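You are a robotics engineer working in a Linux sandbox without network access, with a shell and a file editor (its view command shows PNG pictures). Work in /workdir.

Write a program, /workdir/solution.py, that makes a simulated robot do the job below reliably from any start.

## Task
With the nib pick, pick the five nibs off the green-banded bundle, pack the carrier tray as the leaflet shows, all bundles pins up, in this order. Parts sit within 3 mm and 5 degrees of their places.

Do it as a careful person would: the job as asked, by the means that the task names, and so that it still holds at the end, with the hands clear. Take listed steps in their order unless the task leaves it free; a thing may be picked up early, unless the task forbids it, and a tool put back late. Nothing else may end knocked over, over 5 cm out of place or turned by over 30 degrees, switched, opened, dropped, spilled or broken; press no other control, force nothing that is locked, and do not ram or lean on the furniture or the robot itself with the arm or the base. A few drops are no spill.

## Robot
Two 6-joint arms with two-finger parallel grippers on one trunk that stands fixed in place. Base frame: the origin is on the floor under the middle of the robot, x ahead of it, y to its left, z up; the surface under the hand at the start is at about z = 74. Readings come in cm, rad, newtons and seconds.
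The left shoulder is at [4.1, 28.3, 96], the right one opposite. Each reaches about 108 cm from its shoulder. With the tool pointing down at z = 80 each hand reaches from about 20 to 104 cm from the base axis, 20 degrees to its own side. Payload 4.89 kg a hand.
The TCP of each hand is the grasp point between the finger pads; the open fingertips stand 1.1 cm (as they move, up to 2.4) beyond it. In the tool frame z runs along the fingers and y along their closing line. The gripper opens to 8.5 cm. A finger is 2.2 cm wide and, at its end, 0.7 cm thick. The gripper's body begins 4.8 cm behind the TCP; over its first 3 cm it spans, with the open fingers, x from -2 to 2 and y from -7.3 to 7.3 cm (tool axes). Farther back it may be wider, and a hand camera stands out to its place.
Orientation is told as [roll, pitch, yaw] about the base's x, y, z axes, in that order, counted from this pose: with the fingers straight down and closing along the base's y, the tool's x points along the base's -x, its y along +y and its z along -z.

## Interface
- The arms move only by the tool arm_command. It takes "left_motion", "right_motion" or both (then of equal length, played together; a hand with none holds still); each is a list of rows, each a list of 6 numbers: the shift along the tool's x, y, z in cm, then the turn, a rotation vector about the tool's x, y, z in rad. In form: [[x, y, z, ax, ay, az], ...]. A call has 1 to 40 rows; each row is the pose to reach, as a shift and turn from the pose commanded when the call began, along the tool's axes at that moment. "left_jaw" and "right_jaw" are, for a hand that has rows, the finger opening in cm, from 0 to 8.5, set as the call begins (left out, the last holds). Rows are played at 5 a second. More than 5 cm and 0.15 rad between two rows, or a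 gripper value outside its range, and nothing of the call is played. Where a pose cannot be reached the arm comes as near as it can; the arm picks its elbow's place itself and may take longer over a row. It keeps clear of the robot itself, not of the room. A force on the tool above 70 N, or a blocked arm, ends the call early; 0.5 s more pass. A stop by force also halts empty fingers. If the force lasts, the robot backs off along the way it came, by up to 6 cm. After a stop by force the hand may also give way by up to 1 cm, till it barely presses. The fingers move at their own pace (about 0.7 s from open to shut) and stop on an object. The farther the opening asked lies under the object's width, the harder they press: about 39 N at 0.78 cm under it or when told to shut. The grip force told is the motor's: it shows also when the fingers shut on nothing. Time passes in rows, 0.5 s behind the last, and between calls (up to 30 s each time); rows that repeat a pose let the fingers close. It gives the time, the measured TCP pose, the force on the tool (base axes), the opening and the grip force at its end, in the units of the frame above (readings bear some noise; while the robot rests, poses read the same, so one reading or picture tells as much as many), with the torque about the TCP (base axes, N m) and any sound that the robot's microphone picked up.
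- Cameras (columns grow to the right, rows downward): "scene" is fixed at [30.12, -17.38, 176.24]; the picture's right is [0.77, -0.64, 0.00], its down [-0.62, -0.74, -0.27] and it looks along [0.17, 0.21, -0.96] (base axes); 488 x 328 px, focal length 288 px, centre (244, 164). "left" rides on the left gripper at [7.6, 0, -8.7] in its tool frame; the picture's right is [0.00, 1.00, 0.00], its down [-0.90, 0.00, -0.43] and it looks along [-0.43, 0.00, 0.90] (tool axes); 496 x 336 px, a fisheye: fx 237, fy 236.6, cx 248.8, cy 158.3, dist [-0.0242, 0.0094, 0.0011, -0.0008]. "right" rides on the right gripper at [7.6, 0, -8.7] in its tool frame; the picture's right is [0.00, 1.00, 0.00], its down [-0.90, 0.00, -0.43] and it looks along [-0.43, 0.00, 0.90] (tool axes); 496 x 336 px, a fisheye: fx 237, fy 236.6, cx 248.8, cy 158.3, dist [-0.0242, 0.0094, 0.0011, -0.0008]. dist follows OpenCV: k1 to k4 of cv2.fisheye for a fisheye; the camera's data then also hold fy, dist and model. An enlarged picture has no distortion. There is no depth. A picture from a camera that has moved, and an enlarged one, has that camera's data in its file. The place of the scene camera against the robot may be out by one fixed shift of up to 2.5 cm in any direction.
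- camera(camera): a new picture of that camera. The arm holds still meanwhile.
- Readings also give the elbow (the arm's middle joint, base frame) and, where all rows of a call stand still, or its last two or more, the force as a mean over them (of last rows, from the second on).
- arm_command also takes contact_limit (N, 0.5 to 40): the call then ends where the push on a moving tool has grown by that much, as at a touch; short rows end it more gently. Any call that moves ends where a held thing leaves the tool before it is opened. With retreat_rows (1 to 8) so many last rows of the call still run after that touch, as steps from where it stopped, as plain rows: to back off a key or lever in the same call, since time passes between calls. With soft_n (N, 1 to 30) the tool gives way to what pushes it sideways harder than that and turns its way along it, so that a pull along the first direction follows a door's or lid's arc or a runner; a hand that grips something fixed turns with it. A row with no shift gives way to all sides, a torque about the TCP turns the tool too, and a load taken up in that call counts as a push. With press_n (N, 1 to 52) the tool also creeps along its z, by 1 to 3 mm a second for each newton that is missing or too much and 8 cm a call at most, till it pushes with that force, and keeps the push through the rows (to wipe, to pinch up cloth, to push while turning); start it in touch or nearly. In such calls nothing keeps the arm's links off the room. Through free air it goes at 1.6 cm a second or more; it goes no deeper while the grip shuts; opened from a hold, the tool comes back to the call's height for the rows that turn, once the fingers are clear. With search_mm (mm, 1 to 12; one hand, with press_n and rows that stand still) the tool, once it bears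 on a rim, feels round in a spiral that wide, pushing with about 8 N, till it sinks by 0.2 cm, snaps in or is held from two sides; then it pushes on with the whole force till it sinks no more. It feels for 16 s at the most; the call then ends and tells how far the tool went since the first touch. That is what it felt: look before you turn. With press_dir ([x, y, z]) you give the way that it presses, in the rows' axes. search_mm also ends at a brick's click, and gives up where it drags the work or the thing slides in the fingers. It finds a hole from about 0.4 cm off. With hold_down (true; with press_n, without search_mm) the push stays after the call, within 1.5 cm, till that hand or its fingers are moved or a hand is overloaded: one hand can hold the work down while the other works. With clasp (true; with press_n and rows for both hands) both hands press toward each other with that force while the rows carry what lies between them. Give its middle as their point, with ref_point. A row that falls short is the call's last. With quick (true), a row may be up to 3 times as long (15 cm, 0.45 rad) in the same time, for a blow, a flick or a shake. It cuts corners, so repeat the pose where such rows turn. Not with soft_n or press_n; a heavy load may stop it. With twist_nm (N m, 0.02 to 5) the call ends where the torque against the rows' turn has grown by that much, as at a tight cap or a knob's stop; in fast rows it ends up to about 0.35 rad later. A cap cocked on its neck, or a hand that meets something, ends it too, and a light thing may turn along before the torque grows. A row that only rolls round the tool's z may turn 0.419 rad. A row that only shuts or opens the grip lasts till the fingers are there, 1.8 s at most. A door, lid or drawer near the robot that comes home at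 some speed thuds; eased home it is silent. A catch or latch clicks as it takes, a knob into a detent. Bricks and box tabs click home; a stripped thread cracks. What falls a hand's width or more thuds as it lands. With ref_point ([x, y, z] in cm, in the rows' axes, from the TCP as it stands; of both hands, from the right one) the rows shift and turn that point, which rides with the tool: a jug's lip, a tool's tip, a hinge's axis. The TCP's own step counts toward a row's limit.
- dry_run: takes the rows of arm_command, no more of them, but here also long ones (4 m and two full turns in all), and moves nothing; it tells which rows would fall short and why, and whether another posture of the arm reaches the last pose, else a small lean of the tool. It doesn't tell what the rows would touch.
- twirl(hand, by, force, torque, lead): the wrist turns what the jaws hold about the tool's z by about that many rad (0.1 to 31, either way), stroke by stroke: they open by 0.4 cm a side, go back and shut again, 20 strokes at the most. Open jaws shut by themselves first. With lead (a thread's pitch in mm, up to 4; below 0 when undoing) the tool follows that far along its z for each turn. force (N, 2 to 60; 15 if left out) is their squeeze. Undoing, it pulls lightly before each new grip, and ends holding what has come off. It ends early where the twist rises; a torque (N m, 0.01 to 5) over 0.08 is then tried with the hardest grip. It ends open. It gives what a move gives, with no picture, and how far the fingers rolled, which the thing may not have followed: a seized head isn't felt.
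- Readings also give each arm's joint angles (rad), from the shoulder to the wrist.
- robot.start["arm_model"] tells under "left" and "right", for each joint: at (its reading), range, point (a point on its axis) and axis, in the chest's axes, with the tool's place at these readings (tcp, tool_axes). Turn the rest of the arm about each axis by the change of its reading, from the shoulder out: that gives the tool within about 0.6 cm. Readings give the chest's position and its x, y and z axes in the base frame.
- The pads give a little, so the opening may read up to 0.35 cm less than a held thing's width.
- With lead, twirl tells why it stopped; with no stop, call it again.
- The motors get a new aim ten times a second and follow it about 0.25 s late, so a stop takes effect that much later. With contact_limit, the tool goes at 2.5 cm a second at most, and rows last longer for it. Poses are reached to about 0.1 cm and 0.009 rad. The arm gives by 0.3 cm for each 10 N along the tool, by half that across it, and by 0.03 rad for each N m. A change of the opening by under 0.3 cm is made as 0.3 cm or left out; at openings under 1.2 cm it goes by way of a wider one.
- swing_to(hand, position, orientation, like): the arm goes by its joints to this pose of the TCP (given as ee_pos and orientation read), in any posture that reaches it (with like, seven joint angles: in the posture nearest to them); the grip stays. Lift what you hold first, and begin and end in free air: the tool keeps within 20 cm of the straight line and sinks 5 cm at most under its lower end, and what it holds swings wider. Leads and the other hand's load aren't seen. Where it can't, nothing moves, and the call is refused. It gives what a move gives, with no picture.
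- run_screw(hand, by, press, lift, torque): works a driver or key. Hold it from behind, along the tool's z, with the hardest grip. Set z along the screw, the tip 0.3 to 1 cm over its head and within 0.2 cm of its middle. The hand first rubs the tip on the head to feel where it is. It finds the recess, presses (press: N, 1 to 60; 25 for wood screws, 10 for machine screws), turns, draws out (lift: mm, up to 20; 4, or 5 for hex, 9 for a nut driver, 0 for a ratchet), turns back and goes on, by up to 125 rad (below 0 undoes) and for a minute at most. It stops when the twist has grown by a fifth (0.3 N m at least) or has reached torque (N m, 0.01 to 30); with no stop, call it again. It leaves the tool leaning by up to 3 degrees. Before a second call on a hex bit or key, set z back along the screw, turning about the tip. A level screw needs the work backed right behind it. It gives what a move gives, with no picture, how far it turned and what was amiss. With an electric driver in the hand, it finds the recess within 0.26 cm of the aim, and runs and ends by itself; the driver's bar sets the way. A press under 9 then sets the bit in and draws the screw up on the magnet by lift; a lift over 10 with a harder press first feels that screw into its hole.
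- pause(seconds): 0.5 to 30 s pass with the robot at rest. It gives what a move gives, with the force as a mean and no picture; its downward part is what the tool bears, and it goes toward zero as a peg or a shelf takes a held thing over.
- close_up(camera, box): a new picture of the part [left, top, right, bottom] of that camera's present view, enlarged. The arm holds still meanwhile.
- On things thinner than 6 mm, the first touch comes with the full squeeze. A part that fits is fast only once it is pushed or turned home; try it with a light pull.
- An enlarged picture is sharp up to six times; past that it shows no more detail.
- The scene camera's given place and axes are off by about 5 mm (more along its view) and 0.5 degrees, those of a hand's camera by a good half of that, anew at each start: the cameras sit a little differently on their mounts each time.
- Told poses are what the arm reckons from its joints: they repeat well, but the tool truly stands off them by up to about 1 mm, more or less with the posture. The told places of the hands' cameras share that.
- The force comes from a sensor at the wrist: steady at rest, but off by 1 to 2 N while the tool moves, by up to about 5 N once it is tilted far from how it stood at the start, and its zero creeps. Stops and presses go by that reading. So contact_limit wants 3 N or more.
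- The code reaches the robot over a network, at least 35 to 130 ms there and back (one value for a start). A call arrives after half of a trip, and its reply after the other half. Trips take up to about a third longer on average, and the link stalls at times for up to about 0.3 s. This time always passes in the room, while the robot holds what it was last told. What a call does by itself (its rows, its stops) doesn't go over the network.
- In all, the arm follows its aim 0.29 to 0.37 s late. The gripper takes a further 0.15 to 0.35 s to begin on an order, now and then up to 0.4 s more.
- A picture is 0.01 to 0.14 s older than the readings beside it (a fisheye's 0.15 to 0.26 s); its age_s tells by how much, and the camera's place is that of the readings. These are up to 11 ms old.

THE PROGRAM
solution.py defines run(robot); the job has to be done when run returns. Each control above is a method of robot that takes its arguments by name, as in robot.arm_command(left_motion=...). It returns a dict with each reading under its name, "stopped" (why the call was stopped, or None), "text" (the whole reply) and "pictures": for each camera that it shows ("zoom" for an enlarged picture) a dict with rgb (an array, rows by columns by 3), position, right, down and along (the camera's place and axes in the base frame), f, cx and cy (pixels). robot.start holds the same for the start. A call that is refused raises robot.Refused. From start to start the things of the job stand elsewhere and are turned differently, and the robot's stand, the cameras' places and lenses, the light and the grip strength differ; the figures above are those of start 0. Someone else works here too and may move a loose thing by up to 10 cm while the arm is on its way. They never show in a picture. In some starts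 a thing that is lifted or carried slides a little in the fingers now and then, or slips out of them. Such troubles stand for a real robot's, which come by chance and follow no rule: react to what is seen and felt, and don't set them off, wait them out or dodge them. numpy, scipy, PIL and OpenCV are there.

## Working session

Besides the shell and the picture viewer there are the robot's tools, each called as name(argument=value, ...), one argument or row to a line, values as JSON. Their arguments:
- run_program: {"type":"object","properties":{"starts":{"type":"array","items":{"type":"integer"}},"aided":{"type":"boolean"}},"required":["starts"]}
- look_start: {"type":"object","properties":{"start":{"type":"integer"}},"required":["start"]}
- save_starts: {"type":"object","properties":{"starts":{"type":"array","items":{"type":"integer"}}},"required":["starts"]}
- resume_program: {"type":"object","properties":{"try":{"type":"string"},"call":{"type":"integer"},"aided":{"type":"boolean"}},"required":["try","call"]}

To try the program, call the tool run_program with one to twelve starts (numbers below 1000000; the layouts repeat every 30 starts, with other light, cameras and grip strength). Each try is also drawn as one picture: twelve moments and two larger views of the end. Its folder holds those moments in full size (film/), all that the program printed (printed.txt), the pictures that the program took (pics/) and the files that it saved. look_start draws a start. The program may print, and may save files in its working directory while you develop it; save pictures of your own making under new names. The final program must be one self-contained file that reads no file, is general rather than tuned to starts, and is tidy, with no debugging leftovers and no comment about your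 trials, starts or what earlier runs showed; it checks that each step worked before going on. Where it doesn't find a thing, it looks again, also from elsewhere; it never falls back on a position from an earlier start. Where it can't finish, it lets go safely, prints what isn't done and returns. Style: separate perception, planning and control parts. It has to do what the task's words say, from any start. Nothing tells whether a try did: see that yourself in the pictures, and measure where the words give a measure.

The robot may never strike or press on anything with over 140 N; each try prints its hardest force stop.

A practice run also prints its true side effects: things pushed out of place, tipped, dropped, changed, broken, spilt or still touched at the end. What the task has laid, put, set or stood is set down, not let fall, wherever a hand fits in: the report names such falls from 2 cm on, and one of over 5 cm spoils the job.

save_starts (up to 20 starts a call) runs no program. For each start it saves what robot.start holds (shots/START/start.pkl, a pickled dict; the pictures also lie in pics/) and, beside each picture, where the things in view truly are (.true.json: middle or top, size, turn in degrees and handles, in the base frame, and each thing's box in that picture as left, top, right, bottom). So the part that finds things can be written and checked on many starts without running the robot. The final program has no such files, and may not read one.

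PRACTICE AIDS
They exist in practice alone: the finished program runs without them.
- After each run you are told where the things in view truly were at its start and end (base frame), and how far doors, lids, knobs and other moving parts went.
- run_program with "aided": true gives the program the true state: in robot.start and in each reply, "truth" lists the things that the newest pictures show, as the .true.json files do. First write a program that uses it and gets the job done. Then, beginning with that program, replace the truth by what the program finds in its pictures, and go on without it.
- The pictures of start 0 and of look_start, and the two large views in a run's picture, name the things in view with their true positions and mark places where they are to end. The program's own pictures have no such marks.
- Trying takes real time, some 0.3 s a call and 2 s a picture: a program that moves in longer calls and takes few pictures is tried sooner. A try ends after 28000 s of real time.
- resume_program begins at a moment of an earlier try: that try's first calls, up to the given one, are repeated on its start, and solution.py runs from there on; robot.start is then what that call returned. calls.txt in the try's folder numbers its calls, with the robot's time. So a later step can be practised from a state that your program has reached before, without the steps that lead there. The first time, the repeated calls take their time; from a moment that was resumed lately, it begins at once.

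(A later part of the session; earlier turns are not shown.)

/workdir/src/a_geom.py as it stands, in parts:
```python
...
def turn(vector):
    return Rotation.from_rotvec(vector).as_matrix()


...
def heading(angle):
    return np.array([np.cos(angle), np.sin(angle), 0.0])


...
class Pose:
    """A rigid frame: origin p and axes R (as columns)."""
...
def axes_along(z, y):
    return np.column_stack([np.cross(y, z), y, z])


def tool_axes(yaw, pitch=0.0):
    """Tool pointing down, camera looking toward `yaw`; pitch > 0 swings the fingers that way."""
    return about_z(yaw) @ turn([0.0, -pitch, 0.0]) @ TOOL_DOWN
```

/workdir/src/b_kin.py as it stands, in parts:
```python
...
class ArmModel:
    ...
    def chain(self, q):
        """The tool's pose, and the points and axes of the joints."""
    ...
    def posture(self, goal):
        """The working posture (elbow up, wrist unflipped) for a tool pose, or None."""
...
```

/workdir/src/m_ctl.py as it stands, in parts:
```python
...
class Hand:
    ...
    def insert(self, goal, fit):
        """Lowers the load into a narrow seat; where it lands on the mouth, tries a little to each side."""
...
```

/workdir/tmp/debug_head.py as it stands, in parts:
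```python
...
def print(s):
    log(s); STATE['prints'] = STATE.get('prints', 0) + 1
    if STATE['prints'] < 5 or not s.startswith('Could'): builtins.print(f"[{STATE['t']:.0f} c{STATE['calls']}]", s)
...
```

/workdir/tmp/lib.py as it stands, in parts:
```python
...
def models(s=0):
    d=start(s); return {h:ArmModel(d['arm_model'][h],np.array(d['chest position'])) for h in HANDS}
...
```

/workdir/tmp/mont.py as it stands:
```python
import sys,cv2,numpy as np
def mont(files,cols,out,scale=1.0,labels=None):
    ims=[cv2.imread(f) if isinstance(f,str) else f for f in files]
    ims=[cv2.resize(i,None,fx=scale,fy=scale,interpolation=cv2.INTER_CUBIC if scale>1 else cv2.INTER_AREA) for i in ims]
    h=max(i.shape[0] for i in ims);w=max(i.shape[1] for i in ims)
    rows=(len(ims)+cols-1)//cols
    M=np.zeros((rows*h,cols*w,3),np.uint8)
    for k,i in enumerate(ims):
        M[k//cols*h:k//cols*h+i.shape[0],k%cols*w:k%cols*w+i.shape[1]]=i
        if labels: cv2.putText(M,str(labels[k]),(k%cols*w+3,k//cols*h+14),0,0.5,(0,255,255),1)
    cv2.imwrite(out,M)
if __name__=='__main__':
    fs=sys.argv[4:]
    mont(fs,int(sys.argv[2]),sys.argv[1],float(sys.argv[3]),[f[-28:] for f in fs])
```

```bash
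cd /workdir && cat tmp/lib.py && cat tmp/t3.py && cat src/m_ctl.py
```

```text
import glob,pickle,sys
sys.path.insert(0,'/workdir/tmp')
for _f in sorted(glob.glob('/workdir/src/[a-y]_*.py')): exec(compile(open(_f).read(),_f,'exec'))
np.set_printoptions(precision=3,suppress=True,linewidth=170)
def start(s): return pickle.load(open(f'/workdir/shots/{s}/start.pkl','rb'))
def models(s=0):
    d=start(s); return {h:ArmModel(d['arm_model'][h],np.array(d['chest position'])) for h in HANDS}
import builtins
DEBUG=True
def log(*a): print(*a)
def load(name):
    d=pickle.load(open(name if name.endswith('.pkl') else name+'.pkl','rb')); v=View.__new__(View); v.__dict__.update(d)
    v.rgb=(cv2.imdecode(d['rgb'],1) if d['rgb'].ndim<3 else d['rgb']).astype(np.float32); v.told=Pose(*d['told']); v.eye=Pose(*d['eye']); v.focal=float(np.ravel(v.focal)[0])
    v.blocked=np.unpackbits(d['blocked']).reshape(v.rgb.shape[:2])>0 if 'blocked' in d else np.zeros(v.rgb.shape[:2],bool)
    if 'tool' in d: v.tool=Pose(*d['tool'])
    return v
def rectify(v,o,ex,ey,rx,ry,s,grid=1.0,gain=1.0):
    """plane picture with grid; x right, y down"""
    xs=np.arange(rx[0],rx[1],1/s); ys=np.arange(ry[0],ry[1],1/s)
    X,Y=np.meshgrid(xs,ys); P=np.asarray(o,float)+X[...,None]*np.asarray(ex,float)+Y[...,None]*np.asarray(ey,float)
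    uv=v.project(P); im=v.sample(uv); im[~v.shows(uv,border=0)]//=3
    im=np.ascontiguousarray((255*np.clip(im/255,0,1)**(1/gain))[...,::-1]).astype(np.uint8)
    if grid:
        ov=im.copy()
        for g in np.arange(np.ceil(rx[0]/grid)*grid,rx[1],grid):
            c=int(round((g-rx[0])*s)); ov[:,c:c+1]=(0,255,0); cv2.putText(im,f'{g:g}',(c+1,10),0,.35,(0,255,255),1)
        for g in np.arange(np.ceil(ry[0]/grid)*grid,ry[1],grid):
            c=int(round((g-ry[0])*s)); ov[c:c+1]=(0,255,0); cv2.putText(im,f'{g:g}',(1,c-1),0,.35,(0,255,255),1)
        m=(ov!=im).any(2)&(ov==(0,255,0)).all(2); im[m]=(im[m]*.65+ov[m]*.35).astype(np.uint8)
    return im
from mont import mont
CAL0={'left':np.array([.1386,-.1768,-.2161,.0057,-.0104,-.0022]),'right':np.array([.0398,-.0779,-.5435,-.0007,-.0057,-.0026])}
def oldv(n,h): return View(pickle.load(open(n+'.pkl','rb')),CAL0[h])
def draw(v,pts=(),edges=(),s=1):
    im=cv2.resize(np.ascontiguousarray(v.rgb[...,::-1]).astype(np.uint8),None,fx=s,fy=s,interpolation=cv2.INTER_CUBIC)
    for k,P in enumerate(pts):
        for u in v.project(np.atleast_2d(P)): cv2.circle(im,tuple(int(round(a)) for a in np.clip((u+.5)*s-.5,-9,9999)),1,[(0,0,255),(0,255,0),(255,0,255),(0,255,255),(255,255,0)][k%5],-1)
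    for e in edges:
        for u in e.pixels: cv2.circle(im,tuple(int(round(a)) for a in (u+.5)*s-.5),1,(0,255,255),-1)
    return im
S12=[2,4,5,6,15,19,20,29]
def truth(d):
    T={}
    for t in pickle.load(open(d+'truth.pkl','rb')): T.setdefault(t['name'],[]).append(t)
    return T
def bgr(rgb): return np.ascontiguousarray(np.clip(rgb,0,255)[...,::-1]).astype(np.uint8)
def loadc(s,n):
    v=load(f'runs/012_start{s}/'+n); v.eye=v.told.nudged(pickle.load(open('tmp/cal12.pkl','rb'))[s,n.split('_')[0]]); return v
def bench_of(v):
    b=Bench()
    for kind,p,R,lost,seat,held in v.things:
        if kind=='rack': continue
        t=b.add(kind,Pose(p,R))
        if seat: t.seat=b.one('tray').pose.inverse()@t.pose
    b.front=min(t.pose.p[0] for t in b.all('bin'))-BIN_HALF[0]-1
    return b
import io,zlib
class _Un(pickle.Unpickler):
    def persistent_load(self, pid): return {'none': lambda a: None, 'class': lambda a: globals()[a], 'array': lambda a: np.zeros(a, np.uint8)}[pid[0]](pid[1])
def job_at(run,call):
    f=open(f'/workdir/runs/{run}/states.pkl','rb')
    while True:
        n,b=pickle.load(f)
        if n==call: return _Un(io.BytesIO(zlib.decompress(b))).load()
def log_change(*a): pass
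def log_round(*a): pass
def refresh(j):
    for t in j.bench.things: t.shape=SHAPES[t.kind]
    j.bench.__dict__.setdefault('avoided',[])
    for h in j.hands.values(): h.arm.__dict__.setdefault('balks',[])
    return j
# offline planning check on the true layouts
import sys,time,json; sys.path.insert(0,'tmp')
from lib import *
def true_bench(s):
    seen={}
    for f in glob.glob(f'shots/{s}/pics/*.true.json'):
        J=json.load(open(f))
        for t in (J if isinstance(J,list) else J['things']): seen[(t['name'],tuple(t['centre']))]=t
    b=Bench(); T=list(seen.values()); pk=np.array([t for t in T if t['name']=='nib pick'][0]['centre'])
    for t in T:
        c=np.array(t['centre']); a=np.radians(t['yaw']); n=t['name']
        if 'bundle' in n:
            h=heading(a); b.add('green bundle' if 'green' in n else 'bundle', Pose(c-UP*3.39,about_z(a)) if t['tilt']==0 else Pose(c-h*3.39,np.column_stack([UP,np.cross(h,UP),h])))
        elif 'divider' in n: b.add('divider',Pose(c,about_z(a)@turn([np.radians(t['tilt']),0,0])))
        elif 'pick' in n: b.add('pick',Pose(c,about_z(np.pi/2))); b.add('rest',Pose([*c[:2],74],about_z(np.pi/2)))
        else: b.add('tray' if 'tray' in n else 'hood',Pose([*c[:2],74],about_z(a)))
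    for sg in (1,-1):
        C=np.array([t.middle for t in b.all('bundle') if (t.middle[1]-pk[1])*sg>0]); m=C.mean(0); d=C[C[:,1]>m[1]].mean(0)-m
        b.add('bin',Pose([*m[:2],74],about_z(bearing(d)-np.pi/2)))
    b.add('rack',Pose([pk[0]+24,pk[1]+30.2,74]))
    ys=np.arange(-70,70,.3); b.backdrop=(ys,np.where((ys>pk[1]-15)&(ys<pk[1]+27),pk[0]+38,500.)); b.front=pk[0]-6
    return b,pk
if __name__=='__main__':
  A=models(0); print(A['left'].stretch)
  for s in range(30):
    t0=time.time(); b,pk=true_bench(s); tray=b.one('tray'); g=b.one('green bundle'); o=[]
    o.append(len(workable_grasps(A['left'],b,g,leaning_grasps))); o.append(len(workable_grasps(A['right'],b,b.one('pick'),working_grasp)))
    sl=tray_slack(A,b,tray.pose); mv=''
    if sl<0:
        goal=next(tray_moves(A,b,[g]),None); mv=None if goal is None else ((goal.p-tray.pose.p)[:2].tolist(),round(np.degrees(wrap(goal.yaw-tray.pose.yaw))),[len(workable_grasps(A[h],b,tray,wall_grasps)) for h in HANDS])
    dv=[]
    for d in b.all('divider'):
        G=[] if lying(d.pose) else workable_grasps(A['left'],b,d,functools.partial(divider_grasps,b)); dv.append(round(float(np.degrees(np.arccos(min(1,-G[0][0].R[2,2]))))) if G else None)
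    bn=[len(workable_grasps(A['left' if t.middle[1]>pk[1] else 'right'],b,t,functools.partial(top_grasps,tray) if upright(t.pose) else leaning_grasps)) for t in b.all('bundle')]
    G=workable_grasps(A['right'],b,b.one('hood'),knob_grasps)
    print(s,o,round(sl,1),mv,dv,bn,round(float(np.degrees(np.arccos(min(1,-G[0][0].R[2,2]))))) if G else None,round(time.time()-t0,1))


# ----------------------------------------------------------- control: a hand

class Hand:
    """One arm with its gripper and camera; takes poses in the base frame."""

    ROW_CM, ROW_RAD, ROWS = 4.5, 0.14, 40

    def __init__(self, robot, name, bench):
        self.robot, self.name, self.bench, self.partner = robot, name, bench, None
        start = robot.start
        self.arm = ArmModel(start["arm_model"][name], np.array(start["chest position"], float))
        self.correction = np.zeros(6)
        self.load, self.held, self.width = None, None, 0.0  # the thing in the fingers, its pose in the tool frame, its width
        self.note(start)
        self.aim, self.jaw = self.pose, None
        self.lens = start["pictures"].get(name) or robot.camera(camera=name)["pictures"][name]
        self.mounts = [self.pose.inverse() @ camera_pose(self.lens)]

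    def note(self, reply):
        get = lambda key: np.array(reply[f"{self.name}_{key}"], float)
        self.pose = Pose(get("ee_pos"), Rotation.from_euler("xyz", get("orientation")).as_matrix() @ TOOL_DOWN)
        self.joints = get("joint angles")[ArmModel.USED]
        self.force, self.gap = get("force"), float(get("finger_gap"))
        if self.load:
            self.load.pose = self.pose @ self.held

    def play(self, poses, jaw=None, touching=False, **options):
        """Goes through the poses, one per row; tells why it was stopped, or None."""
        poses = list(poses)
        while poses:
            rows = [self.aim.twist_to(pose) for pose in poses[:self.ROWS]]
            rows = list(itertools.takewhile(lambda row: np.linalg.norm(row[3:]) < 2.0, rows))
            orders = {f"{self.name}_motion": [row.tolist() for row in rows]}
            if jaw is not None and jaw != self.jaw:
                self.jaw = orders[f"{self.name}_jaw"] = float(jaw)
            reply = self.robot.arm_command(**orders, **options)
            self.note(reply)
            self.partner.note(reply)
            self.aim, poses = poses[len(rows) - 1], poses[len(rows):]
            miss = self.aim.twist_to(self.pose)
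            off, askew = (0, 0) if touching else np.linalg.norm(miss.reshape(2, 3), axis=1)
            stopped = reply["stopped"] or ("fell short" if off > 0.8 or askew > 0.05 else None)
            log_reply(self, reply, stopped, miss)
            if stopped or "press_n" in options:
                self.aim = self.pose
            elif not poses:
                # Rows count from the robot's own aim, which shows only in where the arm settles.
                self.aim = Pose((self.pose if off > 0.09 else self.aim).p, (self.pose if askew > 0.007 else self.aim).R)
            self.feel_load()
            self.partner.feel_load()
            if stopped:
                return stopped
        return None

    def feel_load(self):
        if self.load and self.gap < min(0.6 * self.width, self.width - 0.22):
            thing, self.load = self.load, None
            raise thing.missing(f"the {thing.kind} slipped out of the {self.name} hand")

    def line(self, goal, step=ROW_CM, start=None):
        start = start or self.aim
        twist = start.twist_to(goal)
        count = max(1, int(np.ceil(max(np.linalg.norm(twist[:3]) / step, np.linalg.norm(twist[3:]) / self.ROW_RAD))))
        return [start.blend(goal, (i + 1) / count) for i in range(count)]

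    def follow(self, way, step=ROW_CM, rest=2, **options):
        poses = [self.aim]
        for goal in way:
            if np.abs(poses[-1].twist_to(goal)).max() > 1e-6:
                poses += self.line(goal, step, poses[-1])
        return self.play(poses[1:] + poses[-1:] * max(rest, len(poses) < 2), **options)

    def move(self, goal, **options):
        return self.follow([goal], **options)

    def shift(self, by, **options):
        return self.move(self.arm.within(self.aim.shifted(by)), **options)

    def set_jaw(self, opening):
        return self.play([self.aim] * 5, jaw=opening, touching=True)

    def fly(self, goal, jaw=None):
        """Goes briskly above the things, and slowly, feeling for a touch, where it sinks among them."""
        way = way_over(self.arm, self.bench, self.aim, self.joints, goal, self.cloud())
        sinks = way[-1].p[2] > goal.p[2] + 0.5
        stopped = self.follow(way + [goal] * (not sinks), step=3.0 if self.load else self.ROW_CM, rest=1 if sinks else 2, jaw=jaw)
        if sinks and not stopped:
            stopped = self.move(goal, step=0.5, contact_limit=12)
        if stopped:
            self.arm.balks.append(goal)
            raise Trouble(f"the {self.name} hand was stopped on its way: {stopped}")

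    def park(self):
        spot = Pose([42, 43 * SIDE[self.name], 108], tool_axes(0))
        if apart(self.pose.p, spot.p) > 1:
            self.fly(spot)

    def travel(self, goal, jaw=None):
        """Goes over everything to a pose, with the other hand out of the way unless that holds something."""
        if not self.partner.load:
            self.partner.park()
        self.fly(goal, None if self.load else jaw)

    def creep(self, goal, limit):
        """Moves slowly toward a pose unless a push of `limit` N stops it; tells how far from the pose it is."""
        self.move(goal, step=0.5, contact_limit=limit, touching=True)
        return np.linalg.norm(self.pose.p - goal.p)

    def lower(self, goal, limit, mouth=0.0):
        """Lowers the tool till it bears on something, slowest near `goal` and the height `mouth`; tells how far above `goal` it is."""
        heights = [self.aim.p[2] - goal.p[2]]
        while heights[-1] > -0.8:
            heights.append(heights[-1] - (0.12 if -0.8 < heights[-1] - mouth < 0.8 or heights[-1] < 0.8 else 0.5))
        level, shares = self.aim.shifted(-UP * heights[0]), np.interp(heights, [mouth + 0.5, max(heights[0], mouth + 0.6)], [0, 1])
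        way = [goal.blend(level, share).shifted(UP * height) for height, share in zip(heights, shares)]
        self.play(way[1:], contact_limit=limit, touching=True)
        return self.pose.p[2] - goal.p[2]

    def insert(self, goal, fit):
        """Lowers the load into a narrow seat; where it lands on the mouth, tries a little to each side."""
        height = self.lower(goal, fit.push, fit.mouth)
        for eighths in (0, 4, 2, 6, 1, 5, 3, 7):
            log("inserted", round(height, 2))
            if not fit.sunk < height < fit.mouth + 0.8:
                break
            aside = goal.shifted(heading(goal.yaw + eighths * np.pi / 4) * fit.play * (1.3 if eighths % 2 else 1))
            self.follow([self.aim.shifted(UP * 0.7), aside.shifted(UP * (height + 0.7))], step=0.4, touching=True)
            height = self.lower(aside, fit.push, height)
        return height

    def grip(self, thing):
        self.width = grip_width(thing, self.pose)
        self.set_jaw(0.0)
        log("gap", self.gap)
        if abs(self.gap - self.width) > min(0.45, 0.75 * self.width):
            self.let_go()
            raise thing.missing(f"the fingers did not close on the {thing.kind}")
        self.load, self.held = thing, centred(thing.kind, self.pose.inverse() @ thing.pose)
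        thing.seat = thing.home = None

    def let_go(self, play=WIDE):
        """Opens the fingers and draws them back."""
        self.load = None
        self.set_jaw(self.width + play)
        self.move(backed(self.aim, 2.5), step=1.0, rest=0, touching=True)
        self.move(self.arm.within(backed(self.aim, STAND_OFF - 2.5)), step=2.0, touching=True)

    def cloud(self):
        """Points all over the gripper and its load, in the tool frame."""
        own = gripper_cloud(round(self.gap, 1))
        return np.vstack([own, self.held(self.load.cloud())]) if self.load else own

    def mount(self):
        """The told place of the camera on the tool."""
        return Pose(np.mean([m.p for m in self.mounts], axis=0),
                    Rotation.from_matrix([m.R for m in self.mounts]).mean().as_matrix())

    def zoom(self, point, width):
        """An enlarged picture, about `width` cm wide, round a point."""
        lens = self.lens
        sight = (self.pose @ self.mount()).nudged(self.correction).local(point)
        aside = np.hypot(*sight[:2]) + 1e-9
        centre = np.array([lens["cx"], lens["cy"]]) + lens["f"] * sight[:2] / aside * np.arctan2(aside, sight[2])
        size = np.array(lens["rgb"].shape[1::-1])
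        half = np.clip(lens["f"] * np.arctan(width / 2 / np.linalg.norm(sight)), 25, size.min() / 2)
        centre = np.clip(centre, half, size - half)
        reply = self.robot.close_up(camera=self.name, box=np.r_[centre - half, centre + half].tolist())
        view = View(reply["pictures"]["zoom"], self.correction)
        self.mounts.append(self.pose.inverse() @ view.told)
        view.tool = view.told @ self.mount().inverse()
        slack = 0.1 if self.correction.any() else 0.6
        view.blocked = view.silhouette(map(view.tool, gripper_solids(self.gap)), view.focal * slack / 11)
        log_view(self, view)
        return view

    def panorama(self):
        return self.zoom(self.pose(CAMERA_AT + CAMERA_AXIS * 50), 200)
```

```bash
cd /workdir && cat src/p_job.py
```

```text
# --------------------------------------------------- control: taking and putting

class Handler:
    """Takes things, carries them, and puts them down or into the tray."""

    def __init__(self, hands, bench, scout):
        self.hands, self.bench, self.scout = hands, bench, scout
        self.arms = {name: hand.arm for name, hand in hands.items()}

    def grasps_for(self, thing):
        if thing.kind in BUNDLES:
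            level = functools.partial(top_grasps, self.bench.one("tray")) if upright(thing.pose) else leaning_grasps
            return askew_bundle_grasps if thing.askew else level
        if thing.kind == "divider":
            level = edge_grasps if is_flat(thing) else functools.partial(divider_grasps, self.bench)
            return askew_divider_grasps if thing.askew else level
        return knob_grasps if thing.kind == "hood" else stowing_grasps

    def can_take(self, hand, thing, grasps=None):
        return bool(workable_grasps(hand.arm, self.bench, thing, grasps or self.grasps_for(thing)))

    def taker(self, thing, grasps=None):
        """The hand to take a thing with, or None where neither can."""
        first = self.scout.hand_for(thing.middle)
        return next((hand for hand in (first, first.partner) if self.can_take(hand, thing, grasps)), None)

    def approach(self, hand, thing, grasps):
        """Brings the open fingers before a thing and looks closely at it; gives the grasp."""
        for _ in range(3):
            options = workable_grasps(hand.arm, self.bench, thing, grasps)
            if not options:
                thing.margin = MARGIN
                raise thing.missing(f"the {hand.name} hand has no way to grasp the {thing.kind}")
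            planned, opening = options[0]
            log("take", thing.kind, thing.middle, planned.p, planned.R[:, 2], opening)
            hand.travel(hand.arm.within(backed(planned, STAND_OFF)), jaw=opening)
            if not thing.askew:
                self.scout.check(hand, thing)
            tool = nearest_grasp(grasps(thing.pose), planned)
            if tool and pose_distance(tool, planned) < 0.8:
                hand.move(hand.arm.within(backed(tool, STAND_OFF - 0.5)), rest=0)
                return tool
        raise thing.missing(f"the {thing.kind} does not stay put")

    def take(self, thing, hand=None, grasps=None):
        """Grips a thing and lifts it; gives the hand that holds it. A thing that is hemmed in is only drawn free."""
        hand = hand or self.taker(thing, grasps)
        if hand is None and thing.kind != "hood" and (thing.askew or lying(thing.pose) or thing.kind == "pick"):
            self.rake(thing)
            raise Trouble(f"the {thing.kind} had to be drawn free")
        hand = hand or self.scout.hand_for(thing.middle)
        tool, flat = self.approach(hand, thing, grasps or self.grasps_for(thing)), is_flat(thing)
        if (hand.lower(tool, 4) if flat else hand.creep(tool, 7)) > 0.6:
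            thing.margin = np.clip(self.bench.clearance(tool, hand.gap, [thing]), thing.margin, 0.4) + 0.2
            hand.move(hand.arm.within(backed(tool, STAND_OFF)), step=2.0, touching=True)
            raise thing.missing(f"the fingers met something on their way to the {thing.kind}")
        if flat:
            hand.move(hand.pose.shifted(UP * 0.14), touching=True)
        home = thing.pose
        hand.grip(thing)
        if apart(home.p, self.bench.one("tray").pose.p) > 9 and not thing.askew:
            thing.home = home
        thing.margin = MARGIN
        if flat:
            hand.shift(way_out(self.bench, thing) + UP * 0.1, step=0.2, rest=0, touching=True)
        hand.move(hand.aim.shifted(UP * (0.4 if thing.kind == "tray" else 2.5)), step=0.8, rest=0, touching=True)
        return hand

    def fetch(self, thing, place):
        """Takes a thing with a hand that also reaches a place, passing it on by way of the table if need be."""
        hand = self.taker(thing)
        if hand and hand.arm.slack(place) < min(0, hand.partner.arm.slack(place)) - 1:
            hand = hand.partner
            if not self.can_take(hand, thing):
                self.bring_near(thing)
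        return self.take(thing, hand)

    def bring_near(self, thing):
        """Moves a thing to a free place that both hands reach."""
        hand = self.take(thing, grasps=shifting_grasps if thing.kind in BUNDLES and lying(thing.pose) else None)
        self.put_down(hand, near=[self.bench.front + 12, self.bench.middle_line(), TABLE])

    def set_down(self, hand, pose):
        """Sets the load down at a pose on the bench."""
        thing, tool = hand.load, pose @ hand.held.inverse()
        hand.travel(hand.arm.within(tool.shifted(UP * 3)))
        height = hand.lower(tool, 15 if hand.width == DIVIDER_THICK else 4)
        log("set down", thing.kind, pose.p, round(height, 2))
        thing.balked = height > 2.0 and not thing.balked
        if thing.balked:
            hand.shift(UP * 3, touching=True)
            self.bench.avoided.append(thing.middle)
            raise Trouble(f"something is in the way of setting the {thing.kind} down")
        if hand.width == DIVIDER_HEIGHT:
            hand.move(hand.pose.shifted(UP * 0.1), touching=True)
        hand.let_go()
        thing.pose = Pose([*thing.pose.p[:2], pose.p[2]], pose.R)
        thing.lost, thing.askew = thing.askew or height > 0.8, False

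    def put_down(self, hand, near=None):
        """Frees a hand: the pick goes on its rest, anything else where there is room."""
        thing = hand.load
        if thing.kind == "tray":
            hand.lower(hand.aim.shifted(UP * (TABLE - thing.pose.p[2])), 4)
            hand.let_go()
            return self.bench.update(thing, Pose([*thing.pose.p[:2], TABLE], about_z(thing.pose.yaw)))
        if thing.kind == "pick":
            pose = self.bench.one("rest").pose.shifted(UP * PICK_REST)
        else:
            tray, goal = self.bench.one("tray").pose, next(self.tray_goals([thing] + self.strays()), None)
            keep_off = [tray.blend(goal, share).p for share in (0.5, 1.0)] if goal else []
            pose = free_place(hand.arm, self.bench, thing, hand.held, np.array(near or thing.middle), keep_off) or thing.home
        if pose is None:
            raise Trouble(f"there is no room to put the {thing.kind} down")
        self.set_down(hand, pose)

    def straighten(self, thing):
        """Puts a thing that lies askew down level, to be found again."""
        hand = self.take(thing)
        self.put_down(self.pass_divider(hand) if self.can_pass(hand) else hand)

    def rake(self, thing):
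        """Draws a thing onto free table with a light push of the shut fingers, to be found again."""
        hand = self.scout.hand_for(thing.middle)
        stroke = raking_stroke(hand.arm, self.bench, thing)
        if stroke is None:
            thing.margin = MARGIN
            raise thing.missing(f"there is no way to draw the {thing.kind} free")
        tool, shift = stroke
        log("rake", tool.p, shift)
        hand.travel(hand.arm.within(tool.shifted(UP * 3)), jaw=0.0)
        hand.lower(tool, 4)
        hand.shift(shift, step=0.2, press_n=4, touching=True)
        hand.move(hand.arm.within(hand.pose.shifted(UP * 4)), step=1.0, touching=True)
        thing.pose, thing.lost = thing.pose.shifted(shift), True

    def stand_up(self, thing):
        """Stands a lying bundle on its caps, or a flat divider on an edge."""
        if thing.kind in BUNDLES and not self.taker(thing):
            self.bring_near(thing)
        hand = self.take(thing)
        if thing.kind == "divider":
            if not self.can_pass(hand):
                self.put_down(hand)
                self.take(thing, hand)
            hand = self.pass_divider(hand)
        self.put_down(hand)

    def can_pass(self, hand):
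        """Whether a hand holds a divider by its edges, and not just by its very end."""
        along = hand.held.local(UP * fingertip(DIVIDER_HEIGHT))[0]
        return hand.load.kind == "divider" and hand.width == DIVIDER_HEIGHT and abs(along) < 7.45

    def pass_divider(self, giver):
        """Hands a divider that is held by its edges to the other hand, which takes it by its faces, the way up that is wanting."""
        thing, taker = giver.load, giver.partner
        slots_up = sum(upright(other.pose) for other in self.bench.all("divider") if other is not thing) < 2
        giving, taking = hand_over(self.arms, self.bench, giver.name, giver.held, slots_up)
        giver.travel(giving)
        taker.travel(backed(taking, 9), jaw=5.0)
        try:
            if taker.creep(taking, 7) > 0.6:
                raise Trouble("the fingers met something on their way to the divider")
            taker.grip(thing)
        except Trouble:
            taker.move(backed(taking, 9), step=2.0, touching=True)
            raise
        giver.let_go()
        giver.park()
        return taker

    def hover(self, hand, seat):
        """Brings the load over its seat, by what the hand's camera shows of both; gives the seat as it will be taken."""
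        thing, tray = hand.load, self.bench.one("tray")
        option = easiest_seat(hand.arm, self.bench, thing.kind, seat, hand.held)
        if option is None:
            raise Trouble(f"the {hand.name} hand cannot reach the place of the {thing.kind}")
        over = lambda: hand.arm.within(tray.pose @ option.shifted(UP * FITS[thing.kind].hover) @ hand.held.inverse())
        hand.travel(over())
        for _ in range(3):
            self.scout.check_load(hand)
            if thing.kind != "hood":
                self.scout.check(hand, tray)
            change = apart(hand.aim.p, over().p)
            hand.move(over(), step=1.0)
            if change < 0.5:
                break
        return option

    def seat(self, hand, seat):
        """Lowers the load into its seat in the tray, lets go, and looks how it sits."""
        thing, tray, fit = hand.load, self.bench.one("tray"), FITS[hand.load.kind]
        option = self.hover(hand, seat)
        tool = tray.pose @ option @ hand.held.inverse()
        height = hand.insert(tool, fit)
        log("lowered", thing.kind, round(height, 2))
        if height > fit.sunk:
            hand.move(hand.arm.within(tool.shifted(UP * max(fit.hover, height + 2))), step=1.0, touching=True)
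            raise Trouble(f"the {thing.kind} does not go into its place")
        hand.let_go(NARROW if thing.kind in BUNDLES else WIDE)
        thing.seat, thing.pose = option, tray.pose @ option
        if thing.kind == "hood":
            return self.press_home(hand, thing, tool.R)
        if thing.kind == "divider" and abs(height) > 0.25:
            self.press_home(hand, thing, tool.R)
        hand.move(hand.arm.within(hand.aim.shifted(UP * 3)), jaw=8.5)
        self.scout.check(hand, tray)
        self.scout.check(hand, thing)
        log("misfit", thing.kind, round(self.misfit(thing), 2))

    def press_home(self, hand, thing, axes):
        """Presses on a divider or the hood with shut fingers, and feels whether it is down."""
        top = thing.pose.p + UP * (KNOB_TOP if thing.kind == "hood" else DIVIDER_HEIGHT / 2)
        tool = Pose(top - axes @ [1.1 * np.sign(-axes[2, 0]) * (abs(axes[2, 0]) > 0.05), 0, fingertip(0.0)], axes)
        hand.move(hand.arm.within(tool.shifted(UP * 3)), jaw=0.0, rest=5)
        height = hand.lower(tool, 15)
        log("pressed", round(height, 2))
        hand.shift(UP * 5, step=2.0, touching=True)
        if abs(height + 0.1) > 0.45:
            raise thing.missing(f"the {thing.kind} does not sit at the height of its place")

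    def misfit(self, thing):
        return apart(thing.pose.p, self.bench.one("tray").pose(thing.seat.p))

    def tray_goals(self, without):
        """Where the tray may be slid to, if its places are not all in reach."""
        if tray_slack(self.arms, self.bench, self.bench.one("tray").pose) < -0.2:
            yield from tray_moves(self.arms, self.bench, without)

    def strays(self):
        return [thing for thing in self.bench.loose(*BUNDLES) if self.bench.floor(thing.middle) == TABLE]

    def bring_tray(self):
        """Slides the tray into reach if it is not, with any bundles that bar its way moved first."""
        bench, tray = self.bench, self.bench.one("tray")
        if not any(self.tray_goals([])) and any(self.tray_goals(self.strays())):
            for thing in self.strays():
                self.put_down(self.take(thing))
        for goal, hand in itertools.product(itertools.islice(self.tray_goals([]), 8), self.hands.values()):
            grasps = functools.partial(sliding_grasps, hand.arm, bench, goal)
            if workable_grasps(hand.arm, bench, tray, grasps):
                log("tray goal", goal.p, np.degrees(wrap(goal.yaw - tray.pose.yaw)))
                self.take(tray, hand, grasps)
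                hand.move(goal.shifted(UP * 0.4) @ hand.held.inverse(), step=1.0, contact_limit=12, touching=True)
                self.put_down(hand)
                return self.scout.confirm(self.scout.look(tray.pose.p, hand=hand), tray)


# ---------------------------------------------------------- control: the nibs

class NibPicker:
    """Works at the cap end of the green bundle, which the other hand holds still."""

    TRIES, PUSH, STROKE = 3, 3.5, 0.35

    def __init__(self, hand, scout):
        self.hand, self.scout = hand, scout

    def clear(self, cap):
        """Scrapes at the nibs till the pictures show none."""
        tries = np.zeros(len(NIBS), int)
        while True:
            cap, present = self.inspect(cap)
            if not len(present):
                return
            index = present[tries[present].argmin()]
            if tries[index] == self.TRIES:
                raise Trouble("a nib does not come off")
            self.scout.check_load(self.hand)
            self.scrape(cap(NIBS[index]), cap.R[:, 2], (-1) ** tries[index])
            tries[index] += 1

    def inspect(self, cap):
        """The cap's pose, and the numbers of the nibs that are still on it."""
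        views = []
        for side in (-1, 1):
            self.hand.move(needle_at(cap.p + CAP_NORMAL * 2 + [3 * side, 0, -1.5], self.hand.held), step=2.0)
            views.append(self.hand.zoom(cap.p, 6.5))
        cap = find_cap(views, cap, 1.0)
        if cap is None:
            raise Trouble("the cap of the green bundle does not show")
        reliefs = np.array([np.mean([nib_relief(view, nib) for view in views]) for nib in cap(NIBS)])
        log("cap", cap.p, "reliefs", reliefs)
        return cap, np.flatnonzero(reliefs > 2.5)

    def scrape(self, nib, normal, way):
        """Sets the needle firmly on the floor of the recess beside a nib, then draws it to and fro through the nib."""
        hand, across = self.hand, unit(np.cross(UP, normal)) * way
        frame = Pose(nib, np.column_stack([across, np.cross(normal, across), normal]))
        start, drift = np.array([-self.STROKE, 0.0]), np.zeros(2)
        at = lambda spot, out: needle_at(frame([*(spot - drift), out]), hand.held)
        hand.follow([at(start, 1.2), at(start, 0.4)], step=1.0, rest=4)
        resting = hand.partner.force
        for out in np.arange(0.15, -0.7, -0.08):
            hand.play([at(start, out)] * 3, touching=True)
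            push = (resting - hand.partner.force) @ normal
            if push > self.PUSH:
                break
            if push < 1.0:
                drift += 0.6 * (frame.local(hand.pose(hand.held([NEEDLE, 0, 0])))[:2] - start)
        log("floor at", round(out, 2), round(push, 1), drift, frame.local(hand.pose(hand.held([NEEDLE, 0, 0]))))
        strokes = np.array([[1, 0], [1, 0.07], [-1, 0.07], [-1, -0.07], [1, -0.07]]) * [self.STROKE, 1]
        hand.follow([at(spot, out) for spot in strokes], step=0.15, touching=True)
        hand.move(at(strokes[-1], 1.2), step=0.5, rest=0, touching=True)


# ----------------------------------------------------------- control: the job

class Job:
    """The steps of the task, each checked, and tried again where it failed."""

    ATTEMPTS = 10
    TOLERANCE = 0.24

    def __init__(self, robot):
        self.bench = Bench()
        self.hands = {name: Hand(robot, name, self.bench) for name in HANDS}
        for name, hand in self.hands.items():
            hand.partner = self.hands[OTHER[name]]
        self.scout = Scout(self.hands, self.bench)
        self.handler = Handler(self.hands, self.bench, self.scout)
        self.troubles = (Trouble, robot.Refused, ValueError)
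        self.nibs_off = False

    def steps(self):
        return [("look over the bench", self.scout.survey), ("pick the nibs off the green bundle", self.pick_nibs),
                ("fit the dividers", self.pack_dividers), ("put the green bundle in the middle", self.pack_green),
                ("pack the eight other bundles", self.pack_bundles), ("fit the hood", self.fit_hood),
                ("leave the pick on its rest", self.stow_pick)]

    def run(self):
        steps = self.steps()
        while steps and self.persist(*steps[0]):
            steps.pop(0)
        self.withdraw()
        print("Not done: " + "; ".join(name for name, _ in steps) if steps else "The job is done.")

    def persist(self, name, step):
        """Tries a step till it works; each new try begins with empty hands and everything found again."""
        log("STEP", name)
        failures, most = 0, len(self.bench.packed())
        while failures < self.ATTEMPTS:
            try:
                self.restore_order()
                step()
                return True
            except self.troubles as trouble:
                print(f"Could not yet {name}: {trouble}.")
                log_trace()
                failures = 1 if len(self.bench.packed()) > most else failures + 1
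                most = max(most, len(self.bench.packed()))
        return False

    def restore_order(self):
        """Frees the hands, finds what is lost, and puts down level what lies askew."""
        for hand in reversed(self.hands.values()):
            if hand.load:
                with contextlib.suppress(Trouble):
                    self.scout.find_lost()
            if hand.load:
                self.handler.put_down(hand)
        for _ in range(5):
            self.scout.find_lost()
            askew = [thing for thing in self.bench.things if thing.askew]
            if not askew:
                return
            self.handler.straighten(max(askew, key=lambda thing: thing.middle[2]))
        raise Trouble("something keeps lying askew")

    def withdraw(self):
        """Frees both hands, in the last resort by lowering the load where it is, and takes them away."""
        def lower_here(hand):
            hand.lower(hand.aim.shifted(UP * (TABLE - hand.aim.p[2])), 5)
            hand.let_go()

        for hand in sorted(reversed(self.hands.values()), key=lambda hand: not hand.load):
            for action in (self.handler.put_down, self.handler.put_down, lower_here, Hand.park):
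                with contextlib.suppress(*self.troubles):
                    if hand.load or action is Hand.park:
                        action(hand)

    def pick_nibs(self):
        left, right, handler = self.hands["left"], self.hands["right"], self.handler
        green, pick = self.bench.one("green bundle"), self.bench.one("pick")
        self.stow_pick()
        if self.nibs_off:
            return
        if not handler.can_take(left, green, leaning_grasps):
            handler.bring_near(green)
        handler.take(green, left, leaning_grasps)
        showing = showing_pose(self.bench, left.held) @ left.held.inverse()
        left.travel(showing.shifted([0, 14, 0]))
        handler.take(pick, right, working_grasp)
        cap = showing @ left.held @ Pose(R=HALF_TURN)
        right.travel(needle_at(cap([0, 0, 6]), right.held))
        try:
            left.move(showing, step=2.0)
            NibPicker(right, self.scout).clear(cap)
            self.nibs_off = True
        finally:
            right.shift(CAP_NORMAL * 4, touching=True)
            left.shift([0, 14, 0], touching=True)
        self.scout.check_load(right)
        handler.put_down(right)
        self.scout.check(right, pick)
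        handler.put_down(left)
        if not self.on_rest(pick):
            raise Trouble("the pick does not lie on its rest")

    def on_rest(self, pick):
        return pick.is_like(Thing("pick", self.bench.one("rest").pose.shifted(UP * PICK_REST)), 1.0, 0.15)

    def stow_pick(self):
        """Looks whether the pick lies on its rest, and puts it there if not."""
        pick = self.bench.one("pick")
        for _ in range(2):
            self.scout.confirm(self.scout.look(pick.pose.p, 22, hand=self.hands["right"]), pick)
            if self.on_rest(pick):
                return
            self.handler.put_down(self.handler.take(pick))
        raise Trouble("the pick does not lie on its rest")

    def free_places(self, kind, places):
        taken = [thing.seat.p for thing in self.bench.all(kind) if thing.seat]
        return [place for place in places if all(apart(place.p, other) > 1 for other in taken)]

    def pack_dividers(self):
        bench, handler, tray = self.bench, self.handler, self.bench.one("tray")
        for thing in filter(is_flat, bench.loose("divider")):
            handler.stand_up(thing)
        while seats := self.free_places("divider", DIVIDER_SEATS):
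            handler.bring_tray()
            place = tray.pose(seats[0].p)
            fitting = [thing for thing in bench.loose("divider") if upright(thing.pose) == upright(seats[0])]
            if not fitting:
                handler.rake(min(bench.loose("divider"), key=lambda thing: thing.pose.p[2]))
                raise Trouble("a divider stood the wrong way up")
            thing = min(fitting, key=lambda thing: (apart(thing.middle, place) > 2, thing.middle[0]))
            handler.seat(handler.fetch(thing, place), seats[0])

    def pack_bundle(self, thing, cell):
        handler = self.handler
        if not upright(thing.pose):
            handler.stand_up(thing)
        handler.seat(handler.fetch(thing, self.bench.one("tray").pose(cell.p)), cell)
        self.centre(thing)

    def centre(self, thing):
        """Sets a packed bundle into its cell anew while it stands off the middle."""
        for _ in range(2):
            if self.handler.misfit(thing) > self.TOLERANCE:
                cell = Pose(thing.seat.p)
                self.handler.seat(self.handler.fetch(thing, thing.middle), cell)

    def pack_green(self):
        for green in self.bench.loose("green bundle"):
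            self.handler.bring_tray()
            self.pack_bundle(green, Pose(MIDDLE_CELL))

    def pack_bundles(self):
        bench, handler, tray = self.bench, self.handler, self.bench.one("tray")
        self.pack_green()
        while loose := bench.loose("bundle"):
            handler.bring_tray()
            loose.sort(key=lambda thing: (thing.middle[1] < bench.middle_line(), not upright(thing.pose)))
            ways = [(thing, None) for thing in loose] + [(thing, shifting_grasps) for thing in loose if lying(thing.pose)]
            thing = next((thing for thing, grasps in ways if handler.taker(thing, grasps)), loose[0])
            hand = self.scout.hand_for(thing.middle)
            advantage = lambda cell: hand.arm.slack(tray.pose(cell.p)) - hand.partner.arm.slack(tray.pose(cell.p))
            self.pack_bundle(thing, max(self.free_places("bundle", map(Pose, CELLS)), key=advantage))

    def inspect_tray(self, hand):
        """Makes sure that all nine bundles stand in their cells."""
        tray, packed = self.bench.one("tray"), self.bench.all(*BUNDLES)
        self.scout.confirm(self.scout.look(tray.pose.p + UP * 3, 24, hand=hand), tray)
        view = hand.zoom(tray.pose.p + UP * CORE, 20)
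        for thing in packed:
            self.scout.confirm(view, thing)
        for thing in packed:
            self.centre(thing)

    def fit_hood(self):
        handler, tray = self.handler, self.bench.one("tray")
        for hood in self.bench.loose("hood"):
            self.pack_bundles()
            self.inspect_tray(handler.taker(hood) or self.scout.hand_for(tray.pose.p))
            handler.seat(handler.fetch(hood, tray.pose.p), HOOD_SEAT)


def run(robot):
    Job(robot).run()
```

```bash
cd /workdir && cat > tmp/w1.py <<'EOF'
import sys; sys.path.insert(0,'tmp')
from lib import *
A=models(0); a=A['left']
print(a.points, a.axes)
def show(n,tool,arm=a):
    q=arm.posture(tool); 
    if q is None: print(n,'none'); return
    t,p,ax=arm.chain(q); print(n,q.round(2),'\n',p[2:].round(1).tolist(), ax[3:].round(2).tolist())
for cam in (1,-1):
    show('blocked',Pose([87.118,37.758,76.886],axes_along(np.array([.8,0,-.6]),cam*np.array([.6,0,.8]))))
show('vertical',Pose([70,20,77],tool_axes(0)))
for y in range(0,360,45):
    show(f'lean45 yaw{y}',Pose([65,30,77],turn(heading(np.radians(y))*np.pi/4)@tool_axes(0)))
EOF
python3 tmp/w1.py
```

```text
[[  6.    41.99  95.99]
 [  4.14  28.32  95.99]
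 [ 15.77  39.95 137.31]
 [ 53.75  34.79 129.11]
 [ 52.04  22.2  129.11]
 [ 61.95  20.86 119.11]] [[ 0.     0.    -1.   ]
 [ 0.135  0.991  0.   ]
 [ 0.135  0.991  0.   ]
 [-0.135 -0.991  0.   ]
 [ 0.991 -0.135 -0.   ]
 [ 0.    -0.     1.   ]]
blocked [-0.15  1.02  1.64  3.58  1.45 -1.66] 
 [[41.9, 46.7, 118.2], [59.9, 49.4, 83.5], [61.8, 36.8, 83.5], [75.8, 37.7, 85.4]] [[0.15, -0.99, -0.0], [0.6, 0.09, 0.8], [-0.8, 0.0, 0.6]]
blocked [-0.15  1.02  1.64  3.58  1.45  1.48] 
 [[41.9, 46.7, 118.2], [59.9, 49.4, 83.4], [61.8, 36.9, 83.4], [75.7, 37.8, 85.4]] [[0.15, -0.99, 0.0], [0.6, 0.09, 0.8], [-0.8, 0.0, 0.6]]
vertical [0.13 0.71 1.61 2.33 1.57 0.13] 
 [[33.5, 37.6, 128.1], [61.8, 33.9, 101.2], [60.1, 21.3, 101.2], [70.0, 20.0, 91.2]] [[-0.13, -0.99, 0.0], [0.99, -0.13, -0.0], [-0.0, 0.0, 1.0]]
lean45 yaw0 [0.25 0.77 1.68 2.2  2.32 0.35] 
 [[34.4, 33.9, 126.6], [58.8, 27.6, 96.5], [55.6, 15.3, 96.5], [65.0, 20.0, 87.0]] [[-0.25, -0.97, 0.0], [0.94, -0.24, -0.24], [-0.0, -0.71, 0.71]]
lean45 yaw45 [0.15 0.91 1.25 1.48 2.01 0.3 ] 
 [[39.0, 36.4, 122.2], [71.3, 31.6, 100.4], [69.4, 19.0, 100.4], [72.1, 22.9, 87.0]] [[-0.15, -0.99, 0.0], [0.77, -0.11, -0.63], [0.5, -0.5, 0.71]]
lean45 yaw90 [-0.02  0.96  1.13  1.3   1.58 -0.01] 
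 [[40.7, 41.9, 120.5], [74.8, 42.6, 101.2], [75.0, 29.9, 101.2], [75.0, 30.0, 87.0]] [[0.02, -1.0, -0.0], [0.71, 0.01, -0.71], [0.71, 0.0, 0.71]]
lean45 yaw135 [-0.19  0.83  1.41  1.55  1.16 -0.34] 
 [[36.9, 47.2, 124.7], [67.1, 53.1, 100.5], [69.5, 40.6, 100.5], [72.1, 37.1, 87.0]] [[0.19, -0.98, 0.0], [0.76, 0.15, -0.64], [0.5, 0.5, 0.71]]
lean45 yaw180 [-0.31  0.66  1.88  2.25  0.83 -0.43] 
 [[31.1, 49.4, 129.5], [52.0, 56.2, 97.1], [55.9, 44.2, 97.1], [65.0, 40.0, 87.0]] [[0.31, -0.95, -0.0], [0.91, 0.3, -0.3], [-0.0, 0.71, 0.71]]
lean45 yaw225 [-0.29  0.71  2.22  3.37  0.9  -0.14] 
 [[32.8, 49.3, 128.2], [40.6, 51.7, 89.8], [44.3, 39.5, 89.8], [57.9, 37.1, 87.0]] [[0.29, -0.96, -0.0], [0.87, 0.26, 0.43], [-0.5, 0.5, 0.71]]
lean45 yaw270 [-0.03  0.79  2.25  3.82  1.55 -0.02] 
 [[36.1, 42.3, 126.0], [40.4, 42.5, 87.1], [40.8, 29.8, 87.1], [55.0, 30.0, 87.1]] [[0.03, -1.0, -0.0], [0.71, 0.02, 0.71], [-0.71, 0.0, 0.71]]
lean45 yaw315 [0.22 0.77 2.04 3.31 2.21 0.05] 
 [[34.7, 34.9, 126.5], [47.0, 32.2, 89.4], [44.3, 19.8, 89.4], [57.9, 22.9, 87.1]] [[-0.22, -0.98, -0.0], [0.86, -0.19, 0.47], [-0.5, -0.5, 0.71]]
```

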